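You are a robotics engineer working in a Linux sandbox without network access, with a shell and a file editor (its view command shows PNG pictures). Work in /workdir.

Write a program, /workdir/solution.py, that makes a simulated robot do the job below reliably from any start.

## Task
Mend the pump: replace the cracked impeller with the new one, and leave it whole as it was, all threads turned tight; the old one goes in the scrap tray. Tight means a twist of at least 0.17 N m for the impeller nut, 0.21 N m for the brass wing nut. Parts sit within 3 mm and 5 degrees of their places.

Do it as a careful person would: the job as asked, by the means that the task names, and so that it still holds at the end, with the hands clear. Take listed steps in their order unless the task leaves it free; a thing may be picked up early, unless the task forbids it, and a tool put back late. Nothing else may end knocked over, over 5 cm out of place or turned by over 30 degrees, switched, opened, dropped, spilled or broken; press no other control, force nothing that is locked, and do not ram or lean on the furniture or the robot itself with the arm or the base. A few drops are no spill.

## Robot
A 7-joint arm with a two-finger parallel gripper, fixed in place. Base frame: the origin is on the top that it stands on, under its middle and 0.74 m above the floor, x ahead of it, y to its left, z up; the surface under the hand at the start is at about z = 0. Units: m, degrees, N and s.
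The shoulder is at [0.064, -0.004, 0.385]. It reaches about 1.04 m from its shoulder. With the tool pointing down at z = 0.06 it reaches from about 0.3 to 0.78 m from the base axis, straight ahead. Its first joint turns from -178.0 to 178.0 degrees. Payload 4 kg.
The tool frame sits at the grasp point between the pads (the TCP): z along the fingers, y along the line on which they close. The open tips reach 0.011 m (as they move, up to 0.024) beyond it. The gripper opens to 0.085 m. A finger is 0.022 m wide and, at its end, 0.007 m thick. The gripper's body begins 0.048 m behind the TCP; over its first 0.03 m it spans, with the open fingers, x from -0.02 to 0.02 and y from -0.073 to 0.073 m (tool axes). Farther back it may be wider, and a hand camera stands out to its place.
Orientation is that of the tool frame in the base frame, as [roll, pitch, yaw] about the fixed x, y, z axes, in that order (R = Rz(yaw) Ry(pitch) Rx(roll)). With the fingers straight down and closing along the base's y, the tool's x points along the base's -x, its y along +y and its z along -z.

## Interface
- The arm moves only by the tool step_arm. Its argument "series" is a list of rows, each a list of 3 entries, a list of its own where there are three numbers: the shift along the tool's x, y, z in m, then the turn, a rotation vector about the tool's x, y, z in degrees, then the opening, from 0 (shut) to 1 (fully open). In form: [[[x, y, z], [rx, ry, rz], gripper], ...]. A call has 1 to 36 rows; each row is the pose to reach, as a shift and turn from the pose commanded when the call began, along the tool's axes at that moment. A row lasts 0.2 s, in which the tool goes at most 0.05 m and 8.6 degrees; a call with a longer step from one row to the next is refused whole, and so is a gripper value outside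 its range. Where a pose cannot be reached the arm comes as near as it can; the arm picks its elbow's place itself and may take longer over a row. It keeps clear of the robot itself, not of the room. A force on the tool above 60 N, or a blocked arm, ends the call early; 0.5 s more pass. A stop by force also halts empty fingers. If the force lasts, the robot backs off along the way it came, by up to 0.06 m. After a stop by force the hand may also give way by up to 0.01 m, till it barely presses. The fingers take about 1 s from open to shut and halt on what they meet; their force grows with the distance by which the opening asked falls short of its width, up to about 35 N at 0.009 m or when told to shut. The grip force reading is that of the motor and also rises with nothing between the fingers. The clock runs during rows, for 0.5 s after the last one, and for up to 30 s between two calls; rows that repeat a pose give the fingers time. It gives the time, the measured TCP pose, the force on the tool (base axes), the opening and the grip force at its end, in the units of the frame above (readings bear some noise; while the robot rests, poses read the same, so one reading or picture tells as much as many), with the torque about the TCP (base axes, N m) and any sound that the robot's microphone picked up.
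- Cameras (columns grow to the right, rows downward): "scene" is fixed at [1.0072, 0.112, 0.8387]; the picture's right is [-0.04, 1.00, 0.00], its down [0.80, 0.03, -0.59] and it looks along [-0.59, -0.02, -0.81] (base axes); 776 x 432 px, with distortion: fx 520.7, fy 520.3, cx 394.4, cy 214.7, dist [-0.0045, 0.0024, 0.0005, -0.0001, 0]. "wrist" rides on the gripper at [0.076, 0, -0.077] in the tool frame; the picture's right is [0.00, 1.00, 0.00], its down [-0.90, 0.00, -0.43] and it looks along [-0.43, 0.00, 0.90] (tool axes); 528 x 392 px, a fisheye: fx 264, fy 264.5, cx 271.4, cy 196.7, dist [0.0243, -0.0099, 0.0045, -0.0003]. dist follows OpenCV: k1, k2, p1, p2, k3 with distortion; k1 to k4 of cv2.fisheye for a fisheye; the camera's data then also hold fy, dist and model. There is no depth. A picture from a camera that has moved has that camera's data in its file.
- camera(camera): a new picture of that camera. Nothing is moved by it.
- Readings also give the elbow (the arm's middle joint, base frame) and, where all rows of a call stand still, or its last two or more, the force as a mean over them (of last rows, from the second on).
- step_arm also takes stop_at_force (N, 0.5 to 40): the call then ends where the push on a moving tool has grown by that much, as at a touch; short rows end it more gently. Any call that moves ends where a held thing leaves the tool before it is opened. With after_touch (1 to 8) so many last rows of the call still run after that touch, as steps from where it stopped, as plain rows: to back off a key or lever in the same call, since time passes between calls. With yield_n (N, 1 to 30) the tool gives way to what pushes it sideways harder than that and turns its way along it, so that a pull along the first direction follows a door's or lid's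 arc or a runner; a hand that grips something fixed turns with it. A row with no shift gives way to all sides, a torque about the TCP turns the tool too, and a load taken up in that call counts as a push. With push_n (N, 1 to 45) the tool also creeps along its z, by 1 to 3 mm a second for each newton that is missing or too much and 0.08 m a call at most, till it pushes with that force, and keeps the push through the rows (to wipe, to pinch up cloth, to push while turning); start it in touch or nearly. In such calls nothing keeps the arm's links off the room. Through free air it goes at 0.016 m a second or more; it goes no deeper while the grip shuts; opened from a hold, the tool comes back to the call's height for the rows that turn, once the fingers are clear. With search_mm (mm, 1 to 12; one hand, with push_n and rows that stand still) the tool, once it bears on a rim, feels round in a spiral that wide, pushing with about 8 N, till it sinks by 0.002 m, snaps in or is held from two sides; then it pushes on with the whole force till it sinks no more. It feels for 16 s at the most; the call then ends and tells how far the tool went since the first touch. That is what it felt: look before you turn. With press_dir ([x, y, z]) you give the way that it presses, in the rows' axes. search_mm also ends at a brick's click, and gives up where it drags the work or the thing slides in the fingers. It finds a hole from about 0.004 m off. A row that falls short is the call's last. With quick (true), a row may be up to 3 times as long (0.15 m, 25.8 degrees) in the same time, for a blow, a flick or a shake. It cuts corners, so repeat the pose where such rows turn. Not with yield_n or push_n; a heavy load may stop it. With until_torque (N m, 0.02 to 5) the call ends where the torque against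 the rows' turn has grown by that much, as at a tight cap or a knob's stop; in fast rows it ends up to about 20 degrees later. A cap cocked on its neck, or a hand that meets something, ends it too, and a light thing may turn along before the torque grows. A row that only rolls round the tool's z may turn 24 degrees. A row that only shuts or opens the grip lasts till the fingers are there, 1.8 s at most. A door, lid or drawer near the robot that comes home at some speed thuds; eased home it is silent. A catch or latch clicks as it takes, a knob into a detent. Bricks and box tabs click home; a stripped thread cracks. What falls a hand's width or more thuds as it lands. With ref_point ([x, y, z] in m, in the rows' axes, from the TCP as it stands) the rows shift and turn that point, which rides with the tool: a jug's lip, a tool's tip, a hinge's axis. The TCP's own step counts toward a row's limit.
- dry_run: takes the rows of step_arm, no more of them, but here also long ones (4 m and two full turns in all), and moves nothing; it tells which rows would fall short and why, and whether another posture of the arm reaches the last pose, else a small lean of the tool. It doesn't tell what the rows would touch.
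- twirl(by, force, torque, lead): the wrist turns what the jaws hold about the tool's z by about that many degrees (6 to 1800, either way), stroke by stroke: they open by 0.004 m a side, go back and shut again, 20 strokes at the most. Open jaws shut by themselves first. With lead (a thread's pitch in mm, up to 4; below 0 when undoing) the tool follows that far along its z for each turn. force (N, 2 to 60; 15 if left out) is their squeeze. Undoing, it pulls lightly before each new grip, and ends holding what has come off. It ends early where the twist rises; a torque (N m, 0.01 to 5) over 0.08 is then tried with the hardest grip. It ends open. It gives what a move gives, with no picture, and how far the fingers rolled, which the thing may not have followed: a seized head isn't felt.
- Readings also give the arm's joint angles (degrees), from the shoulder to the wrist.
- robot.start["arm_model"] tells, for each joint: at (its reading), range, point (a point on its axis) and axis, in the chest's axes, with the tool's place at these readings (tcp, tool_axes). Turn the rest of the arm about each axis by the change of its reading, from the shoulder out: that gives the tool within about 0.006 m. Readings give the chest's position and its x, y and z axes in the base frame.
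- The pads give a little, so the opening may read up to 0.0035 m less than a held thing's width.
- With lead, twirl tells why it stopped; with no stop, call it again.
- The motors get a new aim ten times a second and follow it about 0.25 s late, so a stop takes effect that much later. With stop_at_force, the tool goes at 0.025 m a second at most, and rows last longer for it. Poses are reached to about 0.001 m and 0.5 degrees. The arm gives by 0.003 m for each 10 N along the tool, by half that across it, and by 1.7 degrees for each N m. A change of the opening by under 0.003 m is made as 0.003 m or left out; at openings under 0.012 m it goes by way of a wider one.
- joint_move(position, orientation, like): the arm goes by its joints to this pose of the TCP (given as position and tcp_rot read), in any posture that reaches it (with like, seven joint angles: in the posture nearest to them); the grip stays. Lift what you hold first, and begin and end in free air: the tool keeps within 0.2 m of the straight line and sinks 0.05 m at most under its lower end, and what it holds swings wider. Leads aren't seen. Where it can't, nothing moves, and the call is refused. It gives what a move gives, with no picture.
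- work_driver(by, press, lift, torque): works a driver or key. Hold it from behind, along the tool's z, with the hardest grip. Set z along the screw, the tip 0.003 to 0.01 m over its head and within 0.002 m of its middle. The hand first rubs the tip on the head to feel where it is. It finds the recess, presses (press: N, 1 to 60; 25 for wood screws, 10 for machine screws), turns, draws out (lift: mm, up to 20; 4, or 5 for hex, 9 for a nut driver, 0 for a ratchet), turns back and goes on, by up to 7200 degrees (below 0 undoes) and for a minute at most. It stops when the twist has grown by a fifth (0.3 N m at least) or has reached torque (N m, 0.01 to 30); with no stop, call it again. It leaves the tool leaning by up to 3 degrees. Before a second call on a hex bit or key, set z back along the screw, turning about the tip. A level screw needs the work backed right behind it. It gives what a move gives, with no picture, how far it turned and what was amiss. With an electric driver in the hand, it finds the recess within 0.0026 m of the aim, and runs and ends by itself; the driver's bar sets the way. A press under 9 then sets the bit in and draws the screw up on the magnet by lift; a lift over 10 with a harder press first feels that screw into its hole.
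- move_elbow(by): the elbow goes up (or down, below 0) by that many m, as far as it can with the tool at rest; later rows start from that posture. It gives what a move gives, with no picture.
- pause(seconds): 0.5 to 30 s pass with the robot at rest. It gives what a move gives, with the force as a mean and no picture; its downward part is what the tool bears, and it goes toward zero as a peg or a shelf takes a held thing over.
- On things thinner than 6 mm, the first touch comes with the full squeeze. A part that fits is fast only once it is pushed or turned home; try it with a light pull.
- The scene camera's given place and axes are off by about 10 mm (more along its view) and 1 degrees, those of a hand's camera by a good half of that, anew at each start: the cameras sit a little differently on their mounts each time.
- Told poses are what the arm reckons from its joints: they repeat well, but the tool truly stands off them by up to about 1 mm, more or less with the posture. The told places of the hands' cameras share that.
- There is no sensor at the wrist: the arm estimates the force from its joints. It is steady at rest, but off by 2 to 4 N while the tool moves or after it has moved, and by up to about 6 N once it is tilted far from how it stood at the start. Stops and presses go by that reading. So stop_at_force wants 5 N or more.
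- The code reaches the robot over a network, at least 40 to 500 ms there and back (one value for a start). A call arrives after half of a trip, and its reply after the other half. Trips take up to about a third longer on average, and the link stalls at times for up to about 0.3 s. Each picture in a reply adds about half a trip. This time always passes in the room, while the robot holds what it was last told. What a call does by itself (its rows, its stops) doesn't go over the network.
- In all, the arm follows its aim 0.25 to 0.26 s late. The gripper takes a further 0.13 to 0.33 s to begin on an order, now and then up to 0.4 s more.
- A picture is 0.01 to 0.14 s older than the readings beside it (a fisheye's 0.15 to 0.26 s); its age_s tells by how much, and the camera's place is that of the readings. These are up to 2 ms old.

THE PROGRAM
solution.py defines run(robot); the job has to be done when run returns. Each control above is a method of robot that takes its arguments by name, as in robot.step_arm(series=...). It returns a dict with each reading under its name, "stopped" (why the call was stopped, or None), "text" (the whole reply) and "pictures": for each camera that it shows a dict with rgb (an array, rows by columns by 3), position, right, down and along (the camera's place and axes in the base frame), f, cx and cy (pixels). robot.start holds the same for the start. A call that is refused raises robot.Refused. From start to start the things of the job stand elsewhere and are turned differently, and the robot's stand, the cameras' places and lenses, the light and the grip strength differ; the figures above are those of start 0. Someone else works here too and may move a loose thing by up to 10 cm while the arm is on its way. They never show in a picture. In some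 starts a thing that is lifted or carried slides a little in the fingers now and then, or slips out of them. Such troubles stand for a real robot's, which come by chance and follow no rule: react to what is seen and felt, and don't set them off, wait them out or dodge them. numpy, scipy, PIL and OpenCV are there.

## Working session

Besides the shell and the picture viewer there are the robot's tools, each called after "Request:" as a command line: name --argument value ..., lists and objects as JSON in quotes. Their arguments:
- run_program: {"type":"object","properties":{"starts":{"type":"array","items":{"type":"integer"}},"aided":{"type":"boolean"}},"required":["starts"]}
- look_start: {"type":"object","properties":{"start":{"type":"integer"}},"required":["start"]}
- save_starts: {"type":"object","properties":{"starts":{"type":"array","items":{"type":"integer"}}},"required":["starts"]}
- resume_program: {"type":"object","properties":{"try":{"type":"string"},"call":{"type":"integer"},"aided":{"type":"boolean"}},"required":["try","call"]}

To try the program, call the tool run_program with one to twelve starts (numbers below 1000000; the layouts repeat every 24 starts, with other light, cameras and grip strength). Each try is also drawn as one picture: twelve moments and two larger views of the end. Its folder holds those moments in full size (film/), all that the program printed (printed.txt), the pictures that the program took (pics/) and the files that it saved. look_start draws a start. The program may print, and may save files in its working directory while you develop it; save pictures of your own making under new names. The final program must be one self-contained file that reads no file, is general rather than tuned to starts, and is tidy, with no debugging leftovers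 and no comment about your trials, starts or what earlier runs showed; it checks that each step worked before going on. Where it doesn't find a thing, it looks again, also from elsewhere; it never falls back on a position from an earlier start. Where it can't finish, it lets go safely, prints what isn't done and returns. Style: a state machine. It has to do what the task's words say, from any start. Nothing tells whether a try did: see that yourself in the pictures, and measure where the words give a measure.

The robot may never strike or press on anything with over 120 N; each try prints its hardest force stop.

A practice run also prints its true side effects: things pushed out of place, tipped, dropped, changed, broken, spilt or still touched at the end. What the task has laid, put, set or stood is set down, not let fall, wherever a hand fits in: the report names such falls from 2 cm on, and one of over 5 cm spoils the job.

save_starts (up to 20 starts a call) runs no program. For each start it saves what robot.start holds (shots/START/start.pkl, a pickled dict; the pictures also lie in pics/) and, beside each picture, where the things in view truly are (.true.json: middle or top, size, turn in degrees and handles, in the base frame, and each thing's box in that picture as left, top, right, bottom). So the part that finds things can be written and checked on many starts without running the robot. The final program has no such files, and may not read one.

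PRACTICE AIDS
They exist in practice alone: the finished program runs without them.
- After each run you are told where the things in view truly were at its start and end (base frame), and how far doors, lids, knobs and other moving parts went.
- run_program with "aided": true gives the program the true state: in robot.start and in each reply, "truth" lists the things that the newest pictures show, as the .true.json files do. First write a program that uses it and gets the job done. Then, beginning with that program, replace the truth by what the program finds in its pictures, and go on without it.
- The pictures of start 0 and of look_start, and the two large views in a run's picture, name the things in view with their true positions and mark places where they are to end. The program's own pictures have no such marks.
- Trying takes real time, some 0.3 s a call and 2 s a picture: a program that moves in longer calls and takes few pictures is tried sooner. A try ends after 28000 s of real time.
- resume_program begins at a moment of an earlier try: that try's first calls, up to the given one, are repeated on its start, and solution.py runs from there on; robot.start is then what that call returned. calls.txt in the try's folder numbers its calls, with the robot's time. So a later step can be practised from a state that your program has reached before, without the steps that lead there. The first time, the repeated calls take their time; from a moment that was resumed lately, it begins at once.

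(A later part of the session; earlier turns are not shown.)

```bash
cd /workdir; ls; ls dev; wc -l dev/*.py | tail -30; cat dev/build.sh
```

```text
__pycache__
dev
pics
runs
shots
solution.py
start0
v
10_head.py
15_shapes.py
20_hand.py
30_sight.py
35_room.py
40_job.py
aided.py
base.py
brief.py
build.sh
cal.pk
chroma.py
dbg.py
dims.py
dimsfit.py
drops.py
e1.py
e2.py
e3.py
ed.py
fit.pk
hand.py
moved.py
moved2.py
off.py
rebuild.py
sheet.py
stage.py
t_bare.py
t_cal.py
t_fell.py
t_find.py
t_map.py
t_mc.py
t_n.py
t_near.py
t_plan.py
t_pump.py
t_re.py
t_right.py
t_s.py
t_shove.py
t_stuck.py
t_w.py
    67 dev/dimsfit.py
   142 dev/drops.py
    11 dev/e1.py
    20 dev/e2.py
    21 dev/e3.py
     4 dev/ed.py
    89 dev/hand.py
    13 dev/moved.py
     9 dev/moved2.py
    32 dev/off.py
    21 dev/rebuild.py
    19 dev/sheet.py
    31 dev/stage.py
    17 dev/t_bare.py
    15 dev/t_cal.py
    26 dev/t_fell.py
    17 dev/t_find.py
    10 dev/t_map.py
    37 dev/t_mc.py
    28 dev/t_n.py
    51 dev/t_near.py
    37 dev/t_plan.py
    16 dev/t_pump.py
    19 dev/t_re.py
    15 dev/t_right.py
    13 dev/t_s.py
    19 dev/t_shove.py
    34 dev/t_stuck.py
    27 dev/t_w.py
  2740 total
#!/bin/bash
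# build.sh dev [extra files] | final
cd /workdir/dev
if [ "$1" = final ]; then cat 10_head.py 15_shapes.py 20_hand.py 30_sight.py 35_room.py 40_job.py | grep -v '# DEV$' > ../solution.py
else shift; cat 10_head.py dbg.py 15_shapes.py 20_hand.py 30_sight.py 35_room.py 40_job.py "$@" > ../solution.py; fi
python3 -m py_compile ../solution.py && wc -l ../solution.py
```

```bash
cd /workdir; cat dev/10_head.py dev/15_shapes.py
```

```text
"""Mends the drain pump: strips it, swaps the impeller, builds it up again and tightens it.

Lengths are in metres and angles in degrees, in the robot's base frame. A part's own frame has
its origin in the middle of its foot; the pump's x runs along its studs.
"""
import copy
import itertools
from collections import namedtuple
from contextlib import contextmanager

import cv2
import numpy as np
from scipy import ndimage
from scipy.spatial import ConvexHull
from scipy.spatial.transform import Rotation

FULL_OPEN = 0.085
SHOULDER_Z = 0.385
WRIST_LENGTH = 0.31
ARM_NEAR, ARM_FAR = 0.25, 0.715     # span from shoulder to wrist that the arm is asked for
WRIST_TURN, WRIST_LIMIT = 135, 165  # how far the wrist turns from the middle of its range, as a rule and at most
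OVER_PUMP_Z = 0.142                 # what is carried stays above this
TRAVEL_Z = 0.21                     # the empty hand clears the pump at this height
HIGH_Z = 0.32                       # and at this one all that stands on the bench
GIVE_PER_NM = 1.7                   # degrees by which the arm gives to a twist
UP = np.array([0, 0, 1.0])


class Trouble(Exception):
    """A step did not go as it should."""


def wrap(angle, period=360.0):
    return (angle + period / 2) % period - period / 2


def unit(heading):
    return np.array([np.cos(np.radians(heading)), np.sin(np.radians(heading))])


def bearing_of(vector):
    return np.degrees(np.arctan2(vector[1], vector[0]))


def at(xy, z):
    return np.array([xy[0], xy[1], z], float)


def apart(one, other):
    """The distance between places, as seen from above."""
    return np.linalg.norm(one[..., :2] - other[..., :2], axis=-1)


# ---------------------------------------------------------------- the things

Pose = namedtuple("Pose", "rot place")
Piece = namedtuple("Piece", "solids colour side_up", defaults=[None])
Kind = namedtuple("Kind", "name shape pieces radius height period rests handling", defaults=[None])
# The plain grip of a standing part: the TCP's height over its foot, the gap that the fingers read, their opening on
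# the way in, and the headings (turn + n * period) that suit. Below the tilt `topples` the part falls on its foot.
Handling = namedtuple("Handling", "height gap opening turn period topples holds thread")
Hold = namedtuple("Hold", "middle directions width")
# `play` is the turn that a nut surely runs freely; it is tightened to `twist`, and is tight from `least` on.
Thread = namedtuple("Thread", "pitch start opening play least twist")


def spin(axes, angles):
    return Rotation.from_euler(axes, angles, degrees=True).as_matrix()


def upright(xy, z, yaw):
    return Pose(spin("z", yaw), at(xy, z))


def put(points, pose):
    return np.asarray(points) @ pose.rot.T + pose.place


def yaw_of(pose):
    return bearing_of(pose.rot[:, 0])


def tilt_of(pose):
    return np.degrees(np.arccos(np.clip(pose.rot[2, 2], -1, 1)))


def drum(radius, low, high, x=0.0, y=0.0, sides=40):
    """The corners of an upright round bar; this and the other shapes are given in millimetres."""
    ring = unit(np.arange(sides) * 360 / sides).T * radius + [x, y]
    return np.vstack([np.column_stack([ring, np.full(sides, z)]) for z in (low, high)]) / 1000


def pipe(radius, start, end, x, z):
    return drum(radius, start, end, x, z, 20)[:, [0, 2, 1]]


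def plate(corners, thickness):
    return np.array([[x, y, z] for x, z in corners for y in (-thickness / 2, thickness / 2)]) / 1000


def face(radius, z, colour, side_up):
    return Piece([drum(radius, z, z)[:40]], colour, side_up)


def hold(middle, directions, width):
    return Hold(np.array(middle) / 1000, np.array(directions, float), width / 1000)


def box(x, y, width, depth, height):
    return plate([(x + dx * width / 2, z) for dx in (-1, 1) for z in (0, height)], depth) + [0, y / 1000, 0]


WING_PLATE = np.array([(5, 1), (12, 5), (15.7, 11.5), (15.4, 17.8), (12.2, 19.8), (8.4, 17.5)])
WING_SHAPE = [drum(7.8, 0, 10, sides=20), plate(WING_PLATE, 3.4), plate(WING_PLATE * [-1, 1], 3.4)]
MOTOR_SHAPE = [drum(56, 0, 20), drum(48, 0, 75), drum(51, 68.5, 78), pipe(7, 40, 71.5, 0, 10),
               np.vstack([drum(11, 68.5, 78, x, sides=20) for x in (-62, 62)])]
HOUSING_SHAPE = [drum(47, 0, 29), drum(22, 0, 52), pipe(12.3, -20, -81.5, 16, 14.5),
                 drum(10.6, 0, 32, -62, sides=20), drum(10.6, 0, 32, 62, sides=20),
                 plate([(-60, 0), (60, 0), (60, 25.5), (-60, 25.5)], 14.4)]
IMPELLER_SHAPE = [drum(28, 0, 3), drum(11, 0, 25, sides=20), np.vstack([drum(24, 0, 7), drum(11, 0, 17)])]
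NUT_SHAPE = [drum(12, 3, 15), drum(7.5, 0, 15, sides=20)]
TRAY_SHAPE = [np.vstack([drum(10, 0, 32, x, y, 12) for x in (-59, 59) for y in (-43, 43)])]
TRAY_RIM = [box(x, 0, 6, 110, 32) for x in (-67, 67)] + [box(0, y, 140, 6, 32) for y in (-52, 52)]
PINS = [drum(3, 78, 121, x, sides=12) for x in (-62, 62)] + [drum(7.5, 78, 124, sides=12)]
STUDS = np.array([[-0.062, 0, 0.110], [0.062, 0, 0.110]])
FLANGE_Z, LID_Z, TRAY_FLOOR = 0.078, 0.107, 0.004
CLOSED_SHAPE = MOTOR_SHAPE + [solid + FLANGE_Z * UP for solid in HOUSING_SHAPE]

ROUND_Z = [at(unit(angle), 0) for angle in np.arange(0, 180, 7.5)]
ROUND_Y = np.array(ROUND_Z)[:, [0, 2, 1]]
WING_HANDLING = Handling(0.0345, 0.0036, 0.042, 0, 180, 35,
                         [hold((0, 0, 14.5), [(1, 0, 0)], 31), hold((0, 0, 16), [(0, 1, 0)], 3.6),
                          hold((0, 0, 3), [(0, 1, 0)], 15.6), hold((0, 0, 9.5), [(0, 0, 1)], 19)],
                         Thread(0.001, 0.116, 0.042, 2040, 0.21, 0.33))
NUT_HANDLING = Handling(0.0275, 0.0236, 0.05, 0, 15, 31,
                        [hold((0, 0, 9), ROUND_Z, 24), hold((0, 0, 7.5), [(0, 0, 1)], 15)],
                        Thread(0.00125, 0.116, 0.034, 2250, 0.17, 0.24))
HOUSING_HANDLING = Handling(0.057, 0.0422, 0.072, 0, 15, 50,
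                            [hold((0, 0, 44), ROUND_Z, 44), hold((16, -68, 14.5), ROUND_Y, 24.6)], None)
IMPELLER_HANDLING = Handling(0.040, 0.0218, 0.05, 30, 60, 61,
                             [hold((0, 0, 22), ROUND_Z, 23), hold((0, 0, 1.5), ROUND_Z, 56)], None)

# The ways in which a thing can lie: turned about its own z, then tipped about x.
STANDING = [(0, 0)]
IMPELLER_BORES = [face(6.5, 25, "hole", 1), face(6.0, 0, "hole", -1)]
MOTOR = Kind("motor", MOTOR_SHAPE, [Piece(MOTOR_SHAPE, "dark")], 0.056, 0.078, 360, STANDING)
CLOSED = Kind("closed pump", CLOSED_SHAPE, [Piece(CLOSED_SHAPE, "dark")], 0.056, 0.13, 360, STANDING)
PUMP = CLOSED._replace(pieces=CLOSED.pieces + [Piece([s + stud for s in WING_SHAPE for stud in STUDS], "brass")])
TRAY = Kind("scrap tray", TRAY_RIM, [Piece(TRAY_SHAPE, "red")], 0.06, 0.032, 180, STANDING)
WING = Kind("wing nut", WING_SHAPE, [Piece(WING_SHAPE, "brass")], 0.01, 0.02, 180,
            STANDING + [(22, 90), (-22, 90), (0, 122), (0, 180)], WING_HANDLING)
HOUSING = Kind("housing", HOUSING_SHAPE, [Piece(HOUSING_SHAPE, "dark")], 0.047, 0.052, 360,
               STANDING + [(0, 180), (-17, 159), (39, 144)], HOUSING_HANDLING)
NUT = Kind("impeller nut", NUT_SHAPE, [face(12, 15, "grey", 1), face(12, 3, "grey", -1), Piece(NUT_SHAPE, "grey", 0),
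                                       face(4.2, 15, "hole", 1), face(4.6, 0, "hole", -1)],
           0.012, 0.015, 15, STANDING + [(0, 90), (0, 180)], NUT_HANDLING)
NEW = Kind("new impeller", IMPELLER_SHAPE, [Piece(IMPELLER_SHAPE, "grey")] + IMPELLER_BORES, 0.028, 0.025, 60,
           STANDING + [(0, 141), (0, 180)], IMPELLER_HANDLING)
OLD = NEW._replace(name="cracked impeller", pieces=[Piece(IMPELLER_SHAPE, "brass")] + IMPELLER_BORES)


class Thing:
    """A thing of the job: its seat in the pump's frame, whether it is on it, and where it was last known to be."""

    def __init__(self, kind, seat=None, fitted=False):
        self.kind, self.seat, self.fitted = kind, seat, fitted
        self.pose = None

    def solids(self):
        return [] if self.pose is None else [put(solid, self.pose) for solid in self.kind.shape]

    def middle(self):
        return put(self.kind.height / 2 * UP, self.pose)
```

```bash
cd /workdir; cat dev/20_hand.py
```

```text
# ---------------------------------------------------------------- the arm

Aim = namedtuple("Aim", "place heading pitch rot opening")


def tool_axes(heading, pitch):
    return spin("z", heading) @ np.diag([1.0, -1.0, -1.0]) @ spin("y", pitch)


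class Hand:
    """Moves the tool by place, heading (the direction of its x) and pitch (fingers from down toward the heading)."""

    def __init__(self, robot):
        self.robot = robot
        start = robot.start
        self.shoulder = np.array(start["chest position"][:2]) + start["arm_model"]["point"][0][:2]
        self.note(start)
        self.opening, self.pitch = min(self.gap, FULL_OPEN), 0.0
        self.balked = []
        self.resync()

    def note(self, reply):
        self.pos = np.array(reply["position"], float)
        self.rot = Rotation.from_euler("xyz", reply["tcp_rot"], degrees=True).as_matrix()
        self.gap = reply["finger_gap"]
        self.twist = reply["wrist_torque"][2]
        self.joints = reply["joint angles"]
        trace(self, reply)  # DEV
        return reply

    def resync(self, near=None):
        """Takes the measured pose as the commanded one."""
        near = self.bearing(self.pos) + self.joints[6] if near is None else near
        self.aim, self.aim_rot = self.pos.copy(), self.rot.copy()
        self.heading = near + wrap(bearing_of(self.rot[:, 1]) + 90 - near)

    def bearing(self, place):
        """The heading at which the wrist is in the middle of its range."""
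        return bearing_of(place[:2] - self.shoulder)

    def reach(self, place):
        return apart(place, self.shoulder)

    def handy(self, place, heading, period=360.0, about=0.0):
        """The equal of this heading that lies nearest the middle of the wrist's range."""
        middle = self.bearing(place) + about
        return middle + wrap(heading - middle, period)

    def lean(self, wrist):
        """Degrees by which the fingers must swing outward (below 0: inward) to bring this wrist within reach."""
        r = self.reach(wrist)
        far = np.sqrt(np.maximum(ARM_FAR ** 2 - (wrist[..., 2] - SHOULDER_Z) ** 2, 0.1))
        return np.degrees(np.arcsin(np.clip((r - np.clip(r, ARM_NEAR, far)) / WRIST_LENGTH, -0.7, 0.7)))

    def at_ease(self, rots, places):
        """Which of these tool poses the arm takes without leaning, its elbow well up, and has not failed at."""
        wrists = places - WRIST_LENGTH * rots[..., 2]
        nearest = np.interp(rots[..., 2, 2], [-1, -0.5], [ARM_NEAR, 0.38])
        fine = (self.lean(wrists) == 0) & (self.reach(wrists) > nearest)
        for rot, place in self.balked:
            fine &= (apart(places, place) > 0.02) | (np.linalg.norm(rots - rot, axis=(-1, -2)) > 0.5)
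        return fine

    @contextmanager
    def attempt(self, place, heading, pitch):
        """A pose at which the work runs into trouble is not planned again."""
        self.balked.append(Pose(tool_axes(heading, pitch), place))
        yield
        self.balked.pop()

    def attitude(self, place, heading, pitch=0.0):
        rot = tool_axes(heading, pitch)
        wrist = place - WRIST_LENGTH * rot[:, 2]
        return Rotation.from_rotvec(at(unit(self.bearing(wrist) - 90), 0) * self.lean(wrist), True).as_matrix() @ rot

    def path(self, start, place, heading, pitch, step, turn):
        """Poses along the straight line from a pose on, no farther apart than asked."""
        first, last = np.append(start.place, start[1:3]), np.append(place, [heading, pitch])
        slip = Rotation.from_matrix(self.attitude(*start[:3]).T @ start.rot).as_rotvec()
        count = int(max(1, np.ceil(np.linalg.norm(place - start.place) / step),
                        np.ceil(abs(heading - start.heading) / turn - 1e-6)))
        while True:
            poses = []
            for share in np.arange(1, count + 1) / count:
                *xyz, h, p = first + share * (last - first)
                rot = self.attitude(np.array(xyz), h, p) @ Rotation.from_rotvec((1 - share) * slip).as_matrix()
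                poses.append(Aim(np.array(xyz), h, p, rot, start.opening))
            widest = max(Rotation.from_matrix(a.rot.T @ b.rot).magnitude() for a, b in zip([start] + poses, poses))
            if np.degrees(widest) < max(turn, 7.5) + 1 or count > 300:
                return poses
            count += 1 + count // 4

    def commanded(self):
        return Aim(self.aim, self.heading, self.pitch, self.aim_rot, self.opening)

    def rows(self, poses):
        return [[(self.aim_rot.T @ (pose.place - self.aim)).tolist(),
                 Rotation.from_matrix(self.aim_rot.T @ pose.rot).as_rotvec(degrees=True).tolist(),
                 pose.opening / FULL_OPEN] for pose in poses]

    def follow(self, poses, **guard):
        """Runs through these poses, one a row; False if a guard ended it early."""
        for k in range(0, len(poses), 36):
            part = poses[k:k + 36]
            reply = self.note(self.robot.step_arm(series=self.rows(part), **guard))
            if reply["stopped"] or "out of reach" in reply["text"]:
                self.ended_early(reply, part, guard)
                return False
            self.aim, self.heading, self.pitch, self.aim_rot, self.opening = part[-1]
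        return True

    def move(self, place=None, heading=None, pitch=None, step=0.04, turn=7.5, rest=0, free=True, **guard):
        """Goes there in a straight line and stays for `rest` rows; False if a guard ended it early.

        `free` says that nothing holds the tool, so that its measured pose may correct the reckoned one.
        """
        place = self.aim if place is None else np.array(place, float)
        poses = self.path(self.commanded(), place, self.heading if heading is None else heading,
                          self.pitch if pitch is None else pitch, step, turn)
        if not self.follow(poses + poses[-1:] * rest, **guard):
            return False
        if free:
            self.settle()
        return True

    def settle(self):
        self.aim = self.aim + 0.3 * (self.pos - self.aim)
        drift = Rotation.from_matrix(self.aim_rot.T @ self.rot).as_rotvec()
        self.aim_rot = self.aim_rot @ Rotation.from_rotvec(0.3 * drift).as_matrix()

    def strokes(self, turns, pitch, opening, turn=22.6):
        """Turns a nut by these angles (anticlockwise from above), going back by half a turn between them.

        The fingers begin round the nut and end shut on it. A None among the angles only goes back.
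        """
        poses = [self.commanded()]
        for k, angle in enumerate(turns):
            if k:
                back = -180 * np.sign(turns[-1])
                poses.append(poses[-1]._replace(opening=opening))
                poses += self.path(poses[-1], poses[-1].place, poses[-1].heading + back, 0, 1, 22.6)
            if angle:
                poses.append(poses[-1]._replace(opening=0.0))
                lead = np.array([0, 0, pitch * angle / 360])
                poses += self.path(poses[-1], poses[-1].place + lead, poses[-1].heading + angle, 0, 1, turn)
                poses.append(poses[-1])
        self.follow(poses[1:])

    def ended_early(self, reply, poses, guard):
        """Works out the commanded pose after a stop; a stop that no guard asked for is trouble."""
        place, heading = poses[-1][:2]
        start, first, poses = self.aim, self.heading, [self.commanded()] + poses
        row = np.argmin([np.linalg.norm(pose.rot - self.rot) + 10 * np.linalg.norm(pose.place - self.pos)
                         for pose in poses])
        self.pitch = poses[row].pitch
        self.resync(poses[row].heading)
        if "out of reach" in reply["text"]:
            back = poses[max(row - 3, 0)]
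            self.note(self.robot.step_arm(series=self.rows(self.path(self.commanded(), *back[:3], 0.03, 7.5)[:36])))
            self.pitch = back.pitch
            self.resync(back.heading)
            raise Trouble("the arm does not reach there")
        if not (guard and "asked" in reply["stopped"]):
            raise Trouble("the move ended early: " + reply["stopped"].split(";")[0])
        if abs(heading - first) > 1:
            share = (self.heading - first) / (heading - first)
        else:
            share = (self.pos - start) @ (place - start) / max((place - start) @ (place - start), 1e-10)
        share = np.clip(share, 0, 1)
        self.aim, self.heading = start + share * (place - start), first + share * (heading - first)
        self.aim_rot = self.attitude(self.aim, self.heading, self.pitch)

    def roll(self, degrees, rise=0.0, turn=20.0, **guard):
        """Turns about the vertical, anticlockwise from above, in touch with the work."""
        return self.move(self.aim + [0, 0, rise], self.heading + degrees, turn=turn, free=False, **guard)

    def grip(self, opening):
        self.opening = opening
        self.note(self.robot.step_arm(series=[[[0, 0, 0], [0, 0, 0], opening / FULL_OPEN]]))
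        return self.gap

    def rise(self, z, step=0.02):
        if self.aim[2] < z - 0.001:
            self.move(at(self.aim, z), step=step)

    def travel(self, place, heading, z=TRAVEL_Z, step=0.04):
        """Up to this height at least, across with the fingers pointing down, and down to it."""
        self.rise(z)
        if self.pitch:
            self.move(pitch=0.0)
        if self.aim[2] > z + 0.02:
            self.move(at(place, self.aim[2]), heading, step=step)
        self.move(at(place, z), heading, step=step, rest=2)

    def line_up(self, place):
        """Comes to rest at a place in free air, taking out what the arm fell short by."""
        self.move(place, step=0.02, rest=1)
        if np.linalg.norm((place - self.pos)[:2]) > 0.0004:
            self.move(self.aim + 0.7 * at(place - self.pos, 0), rest=1, free=False)

    def feel_down(self, z, force=5.0, step=0.0025):
        """Lowers the tool to z or till it rests on something; True if it does."""
        for _ in range(6):
            before = self.pos[2]
            if self.move(at(self.aim, z), step=step, free=False, stop_at_force=force):
                return False
            if before - self.pos[2] < 0.0008:
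                break
        return True

    def comes_free(self):
        """Pulls lightly on the gripped nut: does it lift? If not, the tool goes back."""
        aim, before = self.aim, self.pos[2]
        self.move(aim + [0, 0, 0.005], step=0.001, free=False, stop_at_force=6.0)
        if self.pos[2] - before > 0.003:
            return True
        self.move(aim, free=False)
        return False

    def weigh_twist(self, opening):
        """Lets go of a nut: the twist that was on it, by the fall of the torque or the arm's spring, whichever is less."""
        twist, rot = self.twist, self.rot
        self.grip(opening)
        sprung = Rotation.from_matrix(rot @ self.rot.T).as_rotvec(degrees=True)[2]
        log('    twist', twist - self.twist, sprung / GIVE_PER_NM, self.pos[2])  # DEV
        return min(twist - self.twist, sprung / GIVE_PER_NM)

    def tidy_posture(self, place, heading):
        """Goes by the joints to a pose, with the elbow up and the wrist unwound."""
        bearing = self.bearing(place)
        rot = self.attitude(place, heading)
        self.note(self.robot.joint_move(
            position=place.tolist(), orientation=Rotation.from_matrix(rot).as_euler("xyz", degrees=True).tolist(),
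            like=[float(bearing), 25.0, 0.0, 100.0, 0.0, 55.0, float(heading - bearing)]))
        self.pitch = 0.0
        self.resync(heading)

    def awkward(self):
        """Has the elbow swung far out, or the wrist flipped over?"""
        off_middle = self.joints[6] - (self.heading - self.bearing(self.pos))
        return abs(self.joints[2]) > 55 or abs(self.joints[4]) > 70 or abs(off_middle) > 60
```

```bash
cd /workdir; cat dev/30_sight.py
```

```text
# ---------------------------------------------------------------- sight

ON_BENCH = np.array([0.01, 0.01, 0, 0, 0, 0.2])         # how far a fit may shift and turn a pose
ANYHOW = np.array([0.01, 0.01, 0.01, 0.2, 0.2, 0.2])
MOUNT_SLACK = np.array([0.005, 0.005, 0.008, 0.01, 0.01, 0.01])
NEAR, WIDE = (5, 3, 2, 2), (8, 5, 3, 2, 2)              # pixels within which the rounds of a fit look for edges

Sighting = namedtuple("Sighting", "pose quality")


def ramp(x, low, high):
    return np.clip((x - low) / (high - low), 0, 1).astype(np.float32)


def sample(image, pixels):
    flat = pixels.reshape(-1, 2)
    return ndimage.map_coordinates(image, [flat[:, 1], flat[:, 0]], order=1, mode="nearest").reshape(pixels.shape[:-1])


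def local_median(logs):
    return cv2.medianBlur(np.clip(120 * (logs - 4), 0, 255).astype(np.uint8), 61) / np.float32(120) + 4


class View:
    """A picture of the hand camera, taken with the fingers wide open, and what its colours say.

    `shade` tells for each colour how surely a pixel has it; `relief` falls at the edge of such a thing.
    `mount` is the camera's shift and turn from where it is told to sit, shared by all views.
    """

    def __init__(self, picture, mount):
        self.picture, self.mount = picture, mount
        self.place = np.array(picture["position"], float)
        self.axes = Rotation.from_matrix(np.column_stack([picture[k] for k in ("right", "down", "along")])).as_matrix()
        self.focal = np.array([picture["f"], picture["fy"]])
        self.centre = np.array([picture["cx"], picture["cy"]])
        rows, cols = np.indices(picture["rgb"].shape[:2])
        across, down = np.abs(cols - self.centre[0]) / self.focal[0], (rows - self.centre[1]) / self.focal[1]
        fingers = down > np.interp(across, [0, 0.2, 0.31, 0.47, 0.54, 0.72, 1], [0.5, 0.47, 0.11, 0.11, 0.28, 0.3, 0.55])
        self.clear = ndimage.binary_erosion(~fingers & (np.hypot(across, down) < 1.05), iterations=2).astype(np.float32)
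        self.logs = np.log(cv2.GaussianBlur(picture["rgb"].astype(np.float32), (0, 0), 0.8) + 6)
        middle = (self.clear > 0) & (np.hypot(across, down) < 0.6)
        self.restore_highlights(middle)
        self.read_colours(middle)

    def restore_highlights(self, middle):
        """Where the green or the red is burnt out, it is made up from the next colour, as the bench round it has it."""
        for k in (1, 0):
            this, following = self.logs[..., k], self.logs[..., k + 1]
            restored = np.minimum(following, local_median(following)) + np.median((this - following)[middle])
            self.logs[..., k] = np.where(this > this.max() - 0.05, np.maximum(this, restored), this)

    def read_colours(self, middle):
        """Sorts the pixels by how they differ from the bench; ratios of colours hardly change in shadow."""
        red, green, blue = np.moveaxis(self.logs, 2, 0)
        cool, rosy = blue - (red + green) / 2, red - green
        bench = middle & (green > np.median(green[middle]) - 0.3)
        bench &= np.abs(cool - np.percentile(cool[bench], 25)) < 0.06
        cool, rosy, light = (x - np.median(x[bench]) for x in (cool, rosy, green))
        nearby = (cv2.medianBlur(np.clip(128 + 500 * cool, 88, 143).astype(np.uint8), 111) - 128.0) / 500
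        tray = ramp(rosy + 0.8 * cool, 0.25, 0.45)
        brass = ramp(cool, -0.2, -0.4) * (1 - tray)
        glint = ramp(green - ndimage.grey_dilation(ndimage.grey_opening(green, 11), 15), 0.02, 0.08)
        glint *= ndimage.grey_dilation(cv2.blur(brass, (3, 3)), 19)
        self.shade = {
            "dark": ramp(light, -0.3, -0.7) * ramp(cool - nearby, -0.02, 0.06),
            "grey": ramp(cool - nearby, 0.025, 0.07) * ramp(light, -1.5, -1.1),
            "brass": np.maximum(brass, glint),
            "red": tray,
            "bench": ramp(np.abs(cool + 0.045), 0.11, 0.08) * ramp(light, -1.4, -1.1) * (1 - tray)}
        self.relief = {"dark": np.exp(green) / -60, "hole": light / -0.8, "grey": np.clip(cool, -0.15, 0.2) / 0.09,
                       "brass": np.maximum(np.clip(cool, -0.7, 0.05) / -0.45, glint - 0.1) * (1 - tray), "red": tray}

    def without(self, solids, cells=()):
        """This view, blind where these solids and these cells of the bench are."""
        view, mask = copy.copy(self), self.outline(solids)[2]
        for pixel in self.project(np.reshape(cells, (-1, 3))):
            cv2.circle(mask, tuple(pixel.astype(int).tolist()), 7, 1, -1)
        view.clear = self.clear * (1 - cv2.dilate(mask, np.ones((3, 3), np.uint8)))
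        return view

    def compared(self, earlier):
        """This view, with all that has grown lighter or cooler since one from the same place counted as grey."""
        view, change = copy.copy(self), self.logs - earlier.logs
        red, green, blue = np.moveaxis(change - np.median(change[self.clear > 0], axis=0), 2, 0)
        cooler = cv2.GaussianBlur(blue - (red + green) / 2, (0, 0), 1.2) * (earlier.shade["bench"] > 0.5)
        changed = np.maximum(ramp(green, 0.1, 0.35), ramp(cooler, 0.025, 0.07))
        view.shade, view.relief = {**self.shade, "grey": changed}, {**self.relief, "grey": changed}
        return view

    def project(self, points, mount=None):
        mount = self.mount if mount is None else mount
        local = ((points - self.place) @ self.axes - mount[:3]) @ Rotation.from_rotvec(mount[3:]).as_matrix()
        off_axis = np.maximum(np.hypot(local[..., 0], local[..., 1]), 1e-9)
        angle = np.minimum(np.arctan2(off_axis, local[..., 2]), 1.5)
        bent = angle * np.polyval([*self.picture["dist"][::-1], 1], angle ** 2)
        return self.centre + self.focal * local[..., :2] * (bent / off_axis)[..., None]

    def outline(self, solids, spacing=2.0):
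        """Points of these convex solids that lie on their joint silhouette, its normals, and its area as a mask."""
        mask = np.zeros(self.clear.shape, np.uint8)
        points, normals = [np.zeros((0, 3))], [np.zeros((0, 2))]
        for solid in solids:
            pixels = self.project(solid)
            hull = cv2.convexHull(pixels.astype(np.float32), returnPoints=False)[:, 0]
            cv2.fillConvexPoly(mask, np.round(pixels[hull] * 16).astype(np.int32), 1, shift=4)
            loop = np.append(hull, hull[0])
            sides = np.diff(pixels[loop], axis=0)
            run = np.append(0, np.cumsum(np.linalg.norm(sides, axis=1) + 1e-6))
            steps = np.interp(np.arange(spacing / 2, run[-1], spacing), run, np.arange(len(loop)))
            side, share = steps.astype(int), (steps % 1)[:, None]
            points.append(solid[loop[side]] * (1 - share) + solid[loop[side + 1]] * share)
            normals.append(sides[side][:, ::-1] * [1, -1] / np.diff(run)[side, None])
        points, normals = np.vstack(points), np.vstack(normals)
        outside = self.project(points) + 2.2 * normals
        keep = (sample(mask, outside) == 0) & (sample(self.clear, outside) > 0.9)
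        return points[keep], normals[keep], mask

    def edges(self, points, normals, colour, reach):
        """The picture's edge of that colour nearest to each point of an outline, and how clear it is."""
        pixels = self.project(points)
        offsets = np.arange(-reach - 2, reach + 2.1, 0.5)
        profile = sample(self.relief[colour], pixels[:, None] + offsets[:, None] * normals[:, None])
        fall = np.clip(profile[:, :-4] - profile[:, 4:], 0, None)
        offsets = offsets[2:-2]
        best = offsets[np.argmax(fall * np.exp(-(offsets / reach) ** 2), axis=1)]
        weight = fall ** 2 * (np.abs(offsets - best[:, None]) < 1.6) + 1e-9
        found = pixels + (weight @ offsets / weight.sum(axis=1))[:, None] * normals
        return found, ramp(np.sqrt(weight.max(axis=1)), 0.12, 0.35)

    def matches(self, kind, pose, reach):
        """For each piece that shows: outline points in the thing's frame, normals, the edges found, their weight."""
        for piece in showing(kind, pose.rot):
            points, normals, _ = self.outline([put(solid, pose) for solid in piece.solids])
            if len(points):
                found, weight = self.edges(points, normals, piece.colour, reach)
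                if piece.colour == "dark":
                    weight = weight * (1 - sample(self.shade["brass"], found + 2 * normals))
                yield (points - pose.place) @ pose.rot, normals, found, weight


def showing(kind, rot):
    """The pieces of a thing that can be seen from above when it lies so."""
    side = np.sign(rot[2, 2]) * (abs(rot[2, 2]) > 0.6)
    return [piece for piece in kind.pieces if piece.side_up in (None, side)]


def core(piece):
    """Points just inside the corners of a piece."""
    corners = [solid[::max(1, len(solid) // 14)] for solid in piece.solids]
    return np.vstack([0.8 * points + 0.2 * points.mean(axis=0) for points in corners])


def filling(views, colour, points):
    """The share of these points (along the last axis but one) that show the colour."""
    shown, seen = 0.0, 0.1 * points.shape[-2]
    for view in views:
        pixels = view.project(points)
        clear = sample(view.clear, pixels)
        shown = shown + (clear * sample(view.shade[colour], pixels)).sum(axis=-1)
        seen = seen + clear.sum(axis=-1)
    return shown / seen * (1 + 0.1 / len(views))


def nudged(pose, change):
    return Pose(Rotation.from_rotvec(change[3:]).as_matrix() @ pose.rot, pose.place + change[:3])


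def fit(views, kind, pose, slack=ON_BENCH, reaches=NEAR, calibrate=False):
    """Draws a thing's outline onto the edges in the views; `calibrate` corrects the camera's mount as well."""
    if kind.period < 90 and abs(pose.rot[2, 2]) > 0.99:
        slack = slack * [1, 1, 1, 1, 1, 0]
    free, mount = np.flatnonzero(np.concatenate([slack, MOUNT_SLACK * calibrate])), views[0].mount
    state = np.concatenate([np.zeros(6), mount / MOUNT_SLACK])

    def misses(state, matches):
        now = nudged(pose, state[:6] * slack)
        return np.concatenate([((view.project(put(points, now), state[6:] * MOUNT_SLACK) - found) * normals).sum(1)
                               for view, points, normals, found, _ in matches])

    for reach in reaches:
        matches = [(view, *match) for view in views
                   for match in view.matches(kind, nudged(pose, state[:6] * slack), reach)]
        if not matches:
            return Sighting(pose, 0.0)
        clearness = np.concatenate([match[4] for match in matches])
        miss = misses(state, matches)
        slope = np.column_stack([(misses(state + 0.01 * np.eye(12)[k], matches) - miss) / 0.01 for k in free])
        step = np.zeros(len(free))
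        for _ in range(4):
            weighted = slope.T * clearness / (1 + ((miss + slope @ step) * 3 / reach) ** 2)
            step = -np.linalg.solve(weighted @ slope + np.eye(len(free)), weighted @ miss + state[free])
        state[free] += step
        mount[:] = state[6:] * MOUNT_SLACK
    support = np.sum(clearness * ramp(np.abs(misses(state, matches)), 1.6, 0.6)) / (len(clearness) + 5)
    pose = nudged(pose, state[:6] * slack)
    body = showing(kind, pose.rot)[0]
    return Sighting(pose, support * filling(views, body.colour, put(core(body), pose)))


def hex_yaw(views, pose):
    """The yaw of a standing impeller, from the six dark corners of its bore."""
    angles = np.arange(0, 360, 2.0)
    wave = 0j
    for view, radius in itertools.product(views, (0.0062, 0.0066, 0.007)):
        ring = pose.place + np.column_stack([radius * unit(angles).T, np.full(len(angles), NEW.height)])
        wave += sample(view.relief["hole"], view.project(ring)) @ np.exp(6j * np.radians(angles))
    return np.angle(wave, deg=True) / 6 - 30


def grid(centre, radius, cell):
    steps = np.arange(-radius, radius + cell / 2, cell)
    return np.stack(np.meshgrid(steps + centre[0], steps + centre[1], indexing="ij"), axis=-1)


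def at_height(places, z):
    return np.concatenate([places, np.full(places.shape[:-1] + (1,), z)], axis=-1)


def lying_nut(views, seen):
    """A better sighting of the impeller nut on its side: the knurls run along its axis and the collar shows light."""
    def lightness(spots):
        return np.array([sample(view.logs[..., 1], view.project(spots)) for view in views])

    def collar(heading):
        line = middle + 0.0075 * UP + np.outer(np.linspace(0.005, 0.009, 9), at(unit(heading), 0))
        flank = at(0.0055 * unit(heading + 90), 0)
        return (2 * lightness(line) - lightness(line + flank) - lightness(line - flank)).max(axis=1).sum()

    middle = put(NUT.height / 2 * UP, seen.pose)
    for _ in range(3):
        spots = at_height(grid(middle, 0.015, 0.0005), middle[2] + 0.007)
        weights = filling(views, "grey", spots[..., None, :]) * (apart(spots, middle) < 0.015) + 1e-9
        middle = at(np.average(spots, axis=(0, 1), weights=weights), middle[2])
    along_x, along_y = np.gradient(lightness(at_height(grid(middle, 0.005, 0.0005), middle[2] + 0.011)), axis=(1, 2))
    across = np.angle(((along_x + 1j * along_y) ** 2).sum(), deg=True) / 2
    top, foot = sorted((across - 90, across + 90), key=collar)
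    rot = spin("xz", [90, top + 90])
    return Sighting(Pose(rot, middle - rot[:, 2] * NUT.height / 2),
                    seen.quality * (0.8 + 0.4 * min(collar(foot) - collar(top), 1.5)))


def patches(views, kind, centre, radius, heights):
    """Points round the centre that have the thing's colour over its size and no farther, the likeliest first."""
    places = grid(centre, radius + 2 * kind.radius, kind.radius / 4)
    points = np.stack([at_height(places, z) for z in heights])
    colour = filling(views, kind.pieces[0].colour, points[..., None, :])
    response = ndimage.gaussian_filter(colour, (0, 2.4, 2.4)) - ndimage.gaussian_filter(colour, (0, 6.5, 6.5))
    peak = (response == ndimage.maximum_filter(response, (5, 7, 7))) & (response > 0.1)
    peak &= np.linalg.norm(places - centre[:2], axis=-1) < radius
    return points[peak][np.argsort(-response[peak])]


def resting_poses(views, kind, place, floor):
    """For each way of lying, the poses about this place that the colours bear out best."""
    shifts = at_height(grid(place, 0.4 * kind.radius, 0.1 * kind.radius).reshape(-1, 2), 0)
    for turn, tip in kind.rests:
        rest = spin("zx", [turn, tip])
        period = kind.period if tip % 180 == 0 else 360
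        yaws = np.arange(0, period if period > 90 else 1, 10)
        rots = spin("z", yaws) @ rest
        offsets = -rots[:, :, 2] * [1, 1, 0] * kind.height / 2 + [0, 0, floor - (np.vstack(kind.shape) @ rest[2]).min()]
        body = showing(kind, rest)[0]
        points = np.einsum("yij,pj->ypi", rots, core(body)) + offsets[:, None]
        score = filling(views, body.colour, points[:, None] + shifts[:, None])
        order = np.argsort(-score.max(axis=1))
        others = [k for k in order if abs(wrap(yaws[k] - yaws[order[0]], period)) > 0.2 * period]
        for k in [order[0]] + others[:1]:
            yield Pose(rots[k], np.average(shifts, axis=0, weights=np.exp(40 * score[k])) + offsets[k])


def any_poses(views, kind, place, floor):
    """Poses of any tilt about this place, bred to fill the thing's colour; they stand on the bench or are over a floor."""
    rng = np.random.default_rng(0)
    body, middle = Piece(kind.shape, kind.pieces[0].colour), np.array([0, 0, kind.height / 2])
    points, families, brood = core(body) - middle, 40, 40
    rots, places = Rotation.random(families, random_state=1).as_matrix(), np.tile(place, (families, 1))
    for spread in 0.6 * 0.7 ** np.arange(7):
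        turns = Rotation.from_rotvec(rng.normal(0, spread, (families * brood, 3))).as_matrix()
        new_rots = turns.reshape(families, brood, 3, 3) @ rots[:, None]
        new_places = places[:, None] + rng.normal(0, 0.5 * spread * kind.radius, (families, brood, 3))
        new_rots[:, 0], new_places[:, 0] = rots, places
        clouds = np.einsum("fbij,pj->fbpi", new_rots, points) + new_places[:, :, None]
        lowest = clouds[..., 2].min(axis=-1) - floor
        score = filling(views, body.colour, clouds) - 20 * np.abs(np.minimum(lowest, 0) if floor else lowest - 0.003)
        best = np.arange(families), score.argmax(axis=1)
        rots, places, score = new_rots[best], new_places[best], score[best]
    return [Pose(rots[k], places[k] - rots[k] @ middle) for k in np.argsort(-score)[:8]]


def best_of(sightings):
    return max(sightings, key=lambda sighting: sighting.quality, default=Sighting(None, 0.0))


def turned(kind, pose, angle):
    """The pose, turned about the vertical through the thing's middle."""
    middle, rot = put([0, 0, kind.height / 2], pose), spin("z", angle)
    return Pose(rot @ pose.rot, middle + rot @ (pose.place - middle))


def find(views, kind, centre, radius, floor=0.0, odds=lambda place: 1.0):
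    """The best sighting of a thing that rests on a level floor within this circle, weighed by the odds of its place."""
    def judged(pose, reaches):
        seen = fit(views, kind, pose, reaches=reaches)
        return seen._replace(quality=seen.quality * odds(seen.pose.place))

    places = [place for place in patches(views, kind, centre, radius, [floor + kind.height / 2]) if odds(place)]
    best = best_of(judged(pose, NEAR) for place in places[:6] for pose in resting_poses(views, kind, place, floor))
    if best.pose is None:
        return best
    period = kind.period if abs(best.pose.rot[2, 2]) > 0.99 else 360
    return best_of([best] + [judged(turned(kind, best.pose, angle), WIDE)
                             for angle in range(0, period * (period > 90), 20)])


def find_askew(views, kind, centre, radius, low, high):
    """The best sighting of a thing that lies anyhow within this circle and between these heights."""
    heights = np.arange(low + kind.height / 2, high, kind.height / 3)
    return best_of(fit(views, kind, pose, ANYHOW, WIDE)
                   for place in patches(views, kind, centre, radius, heights)[:2]
                   for pose in any_poses(views, kind, place, low))
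```

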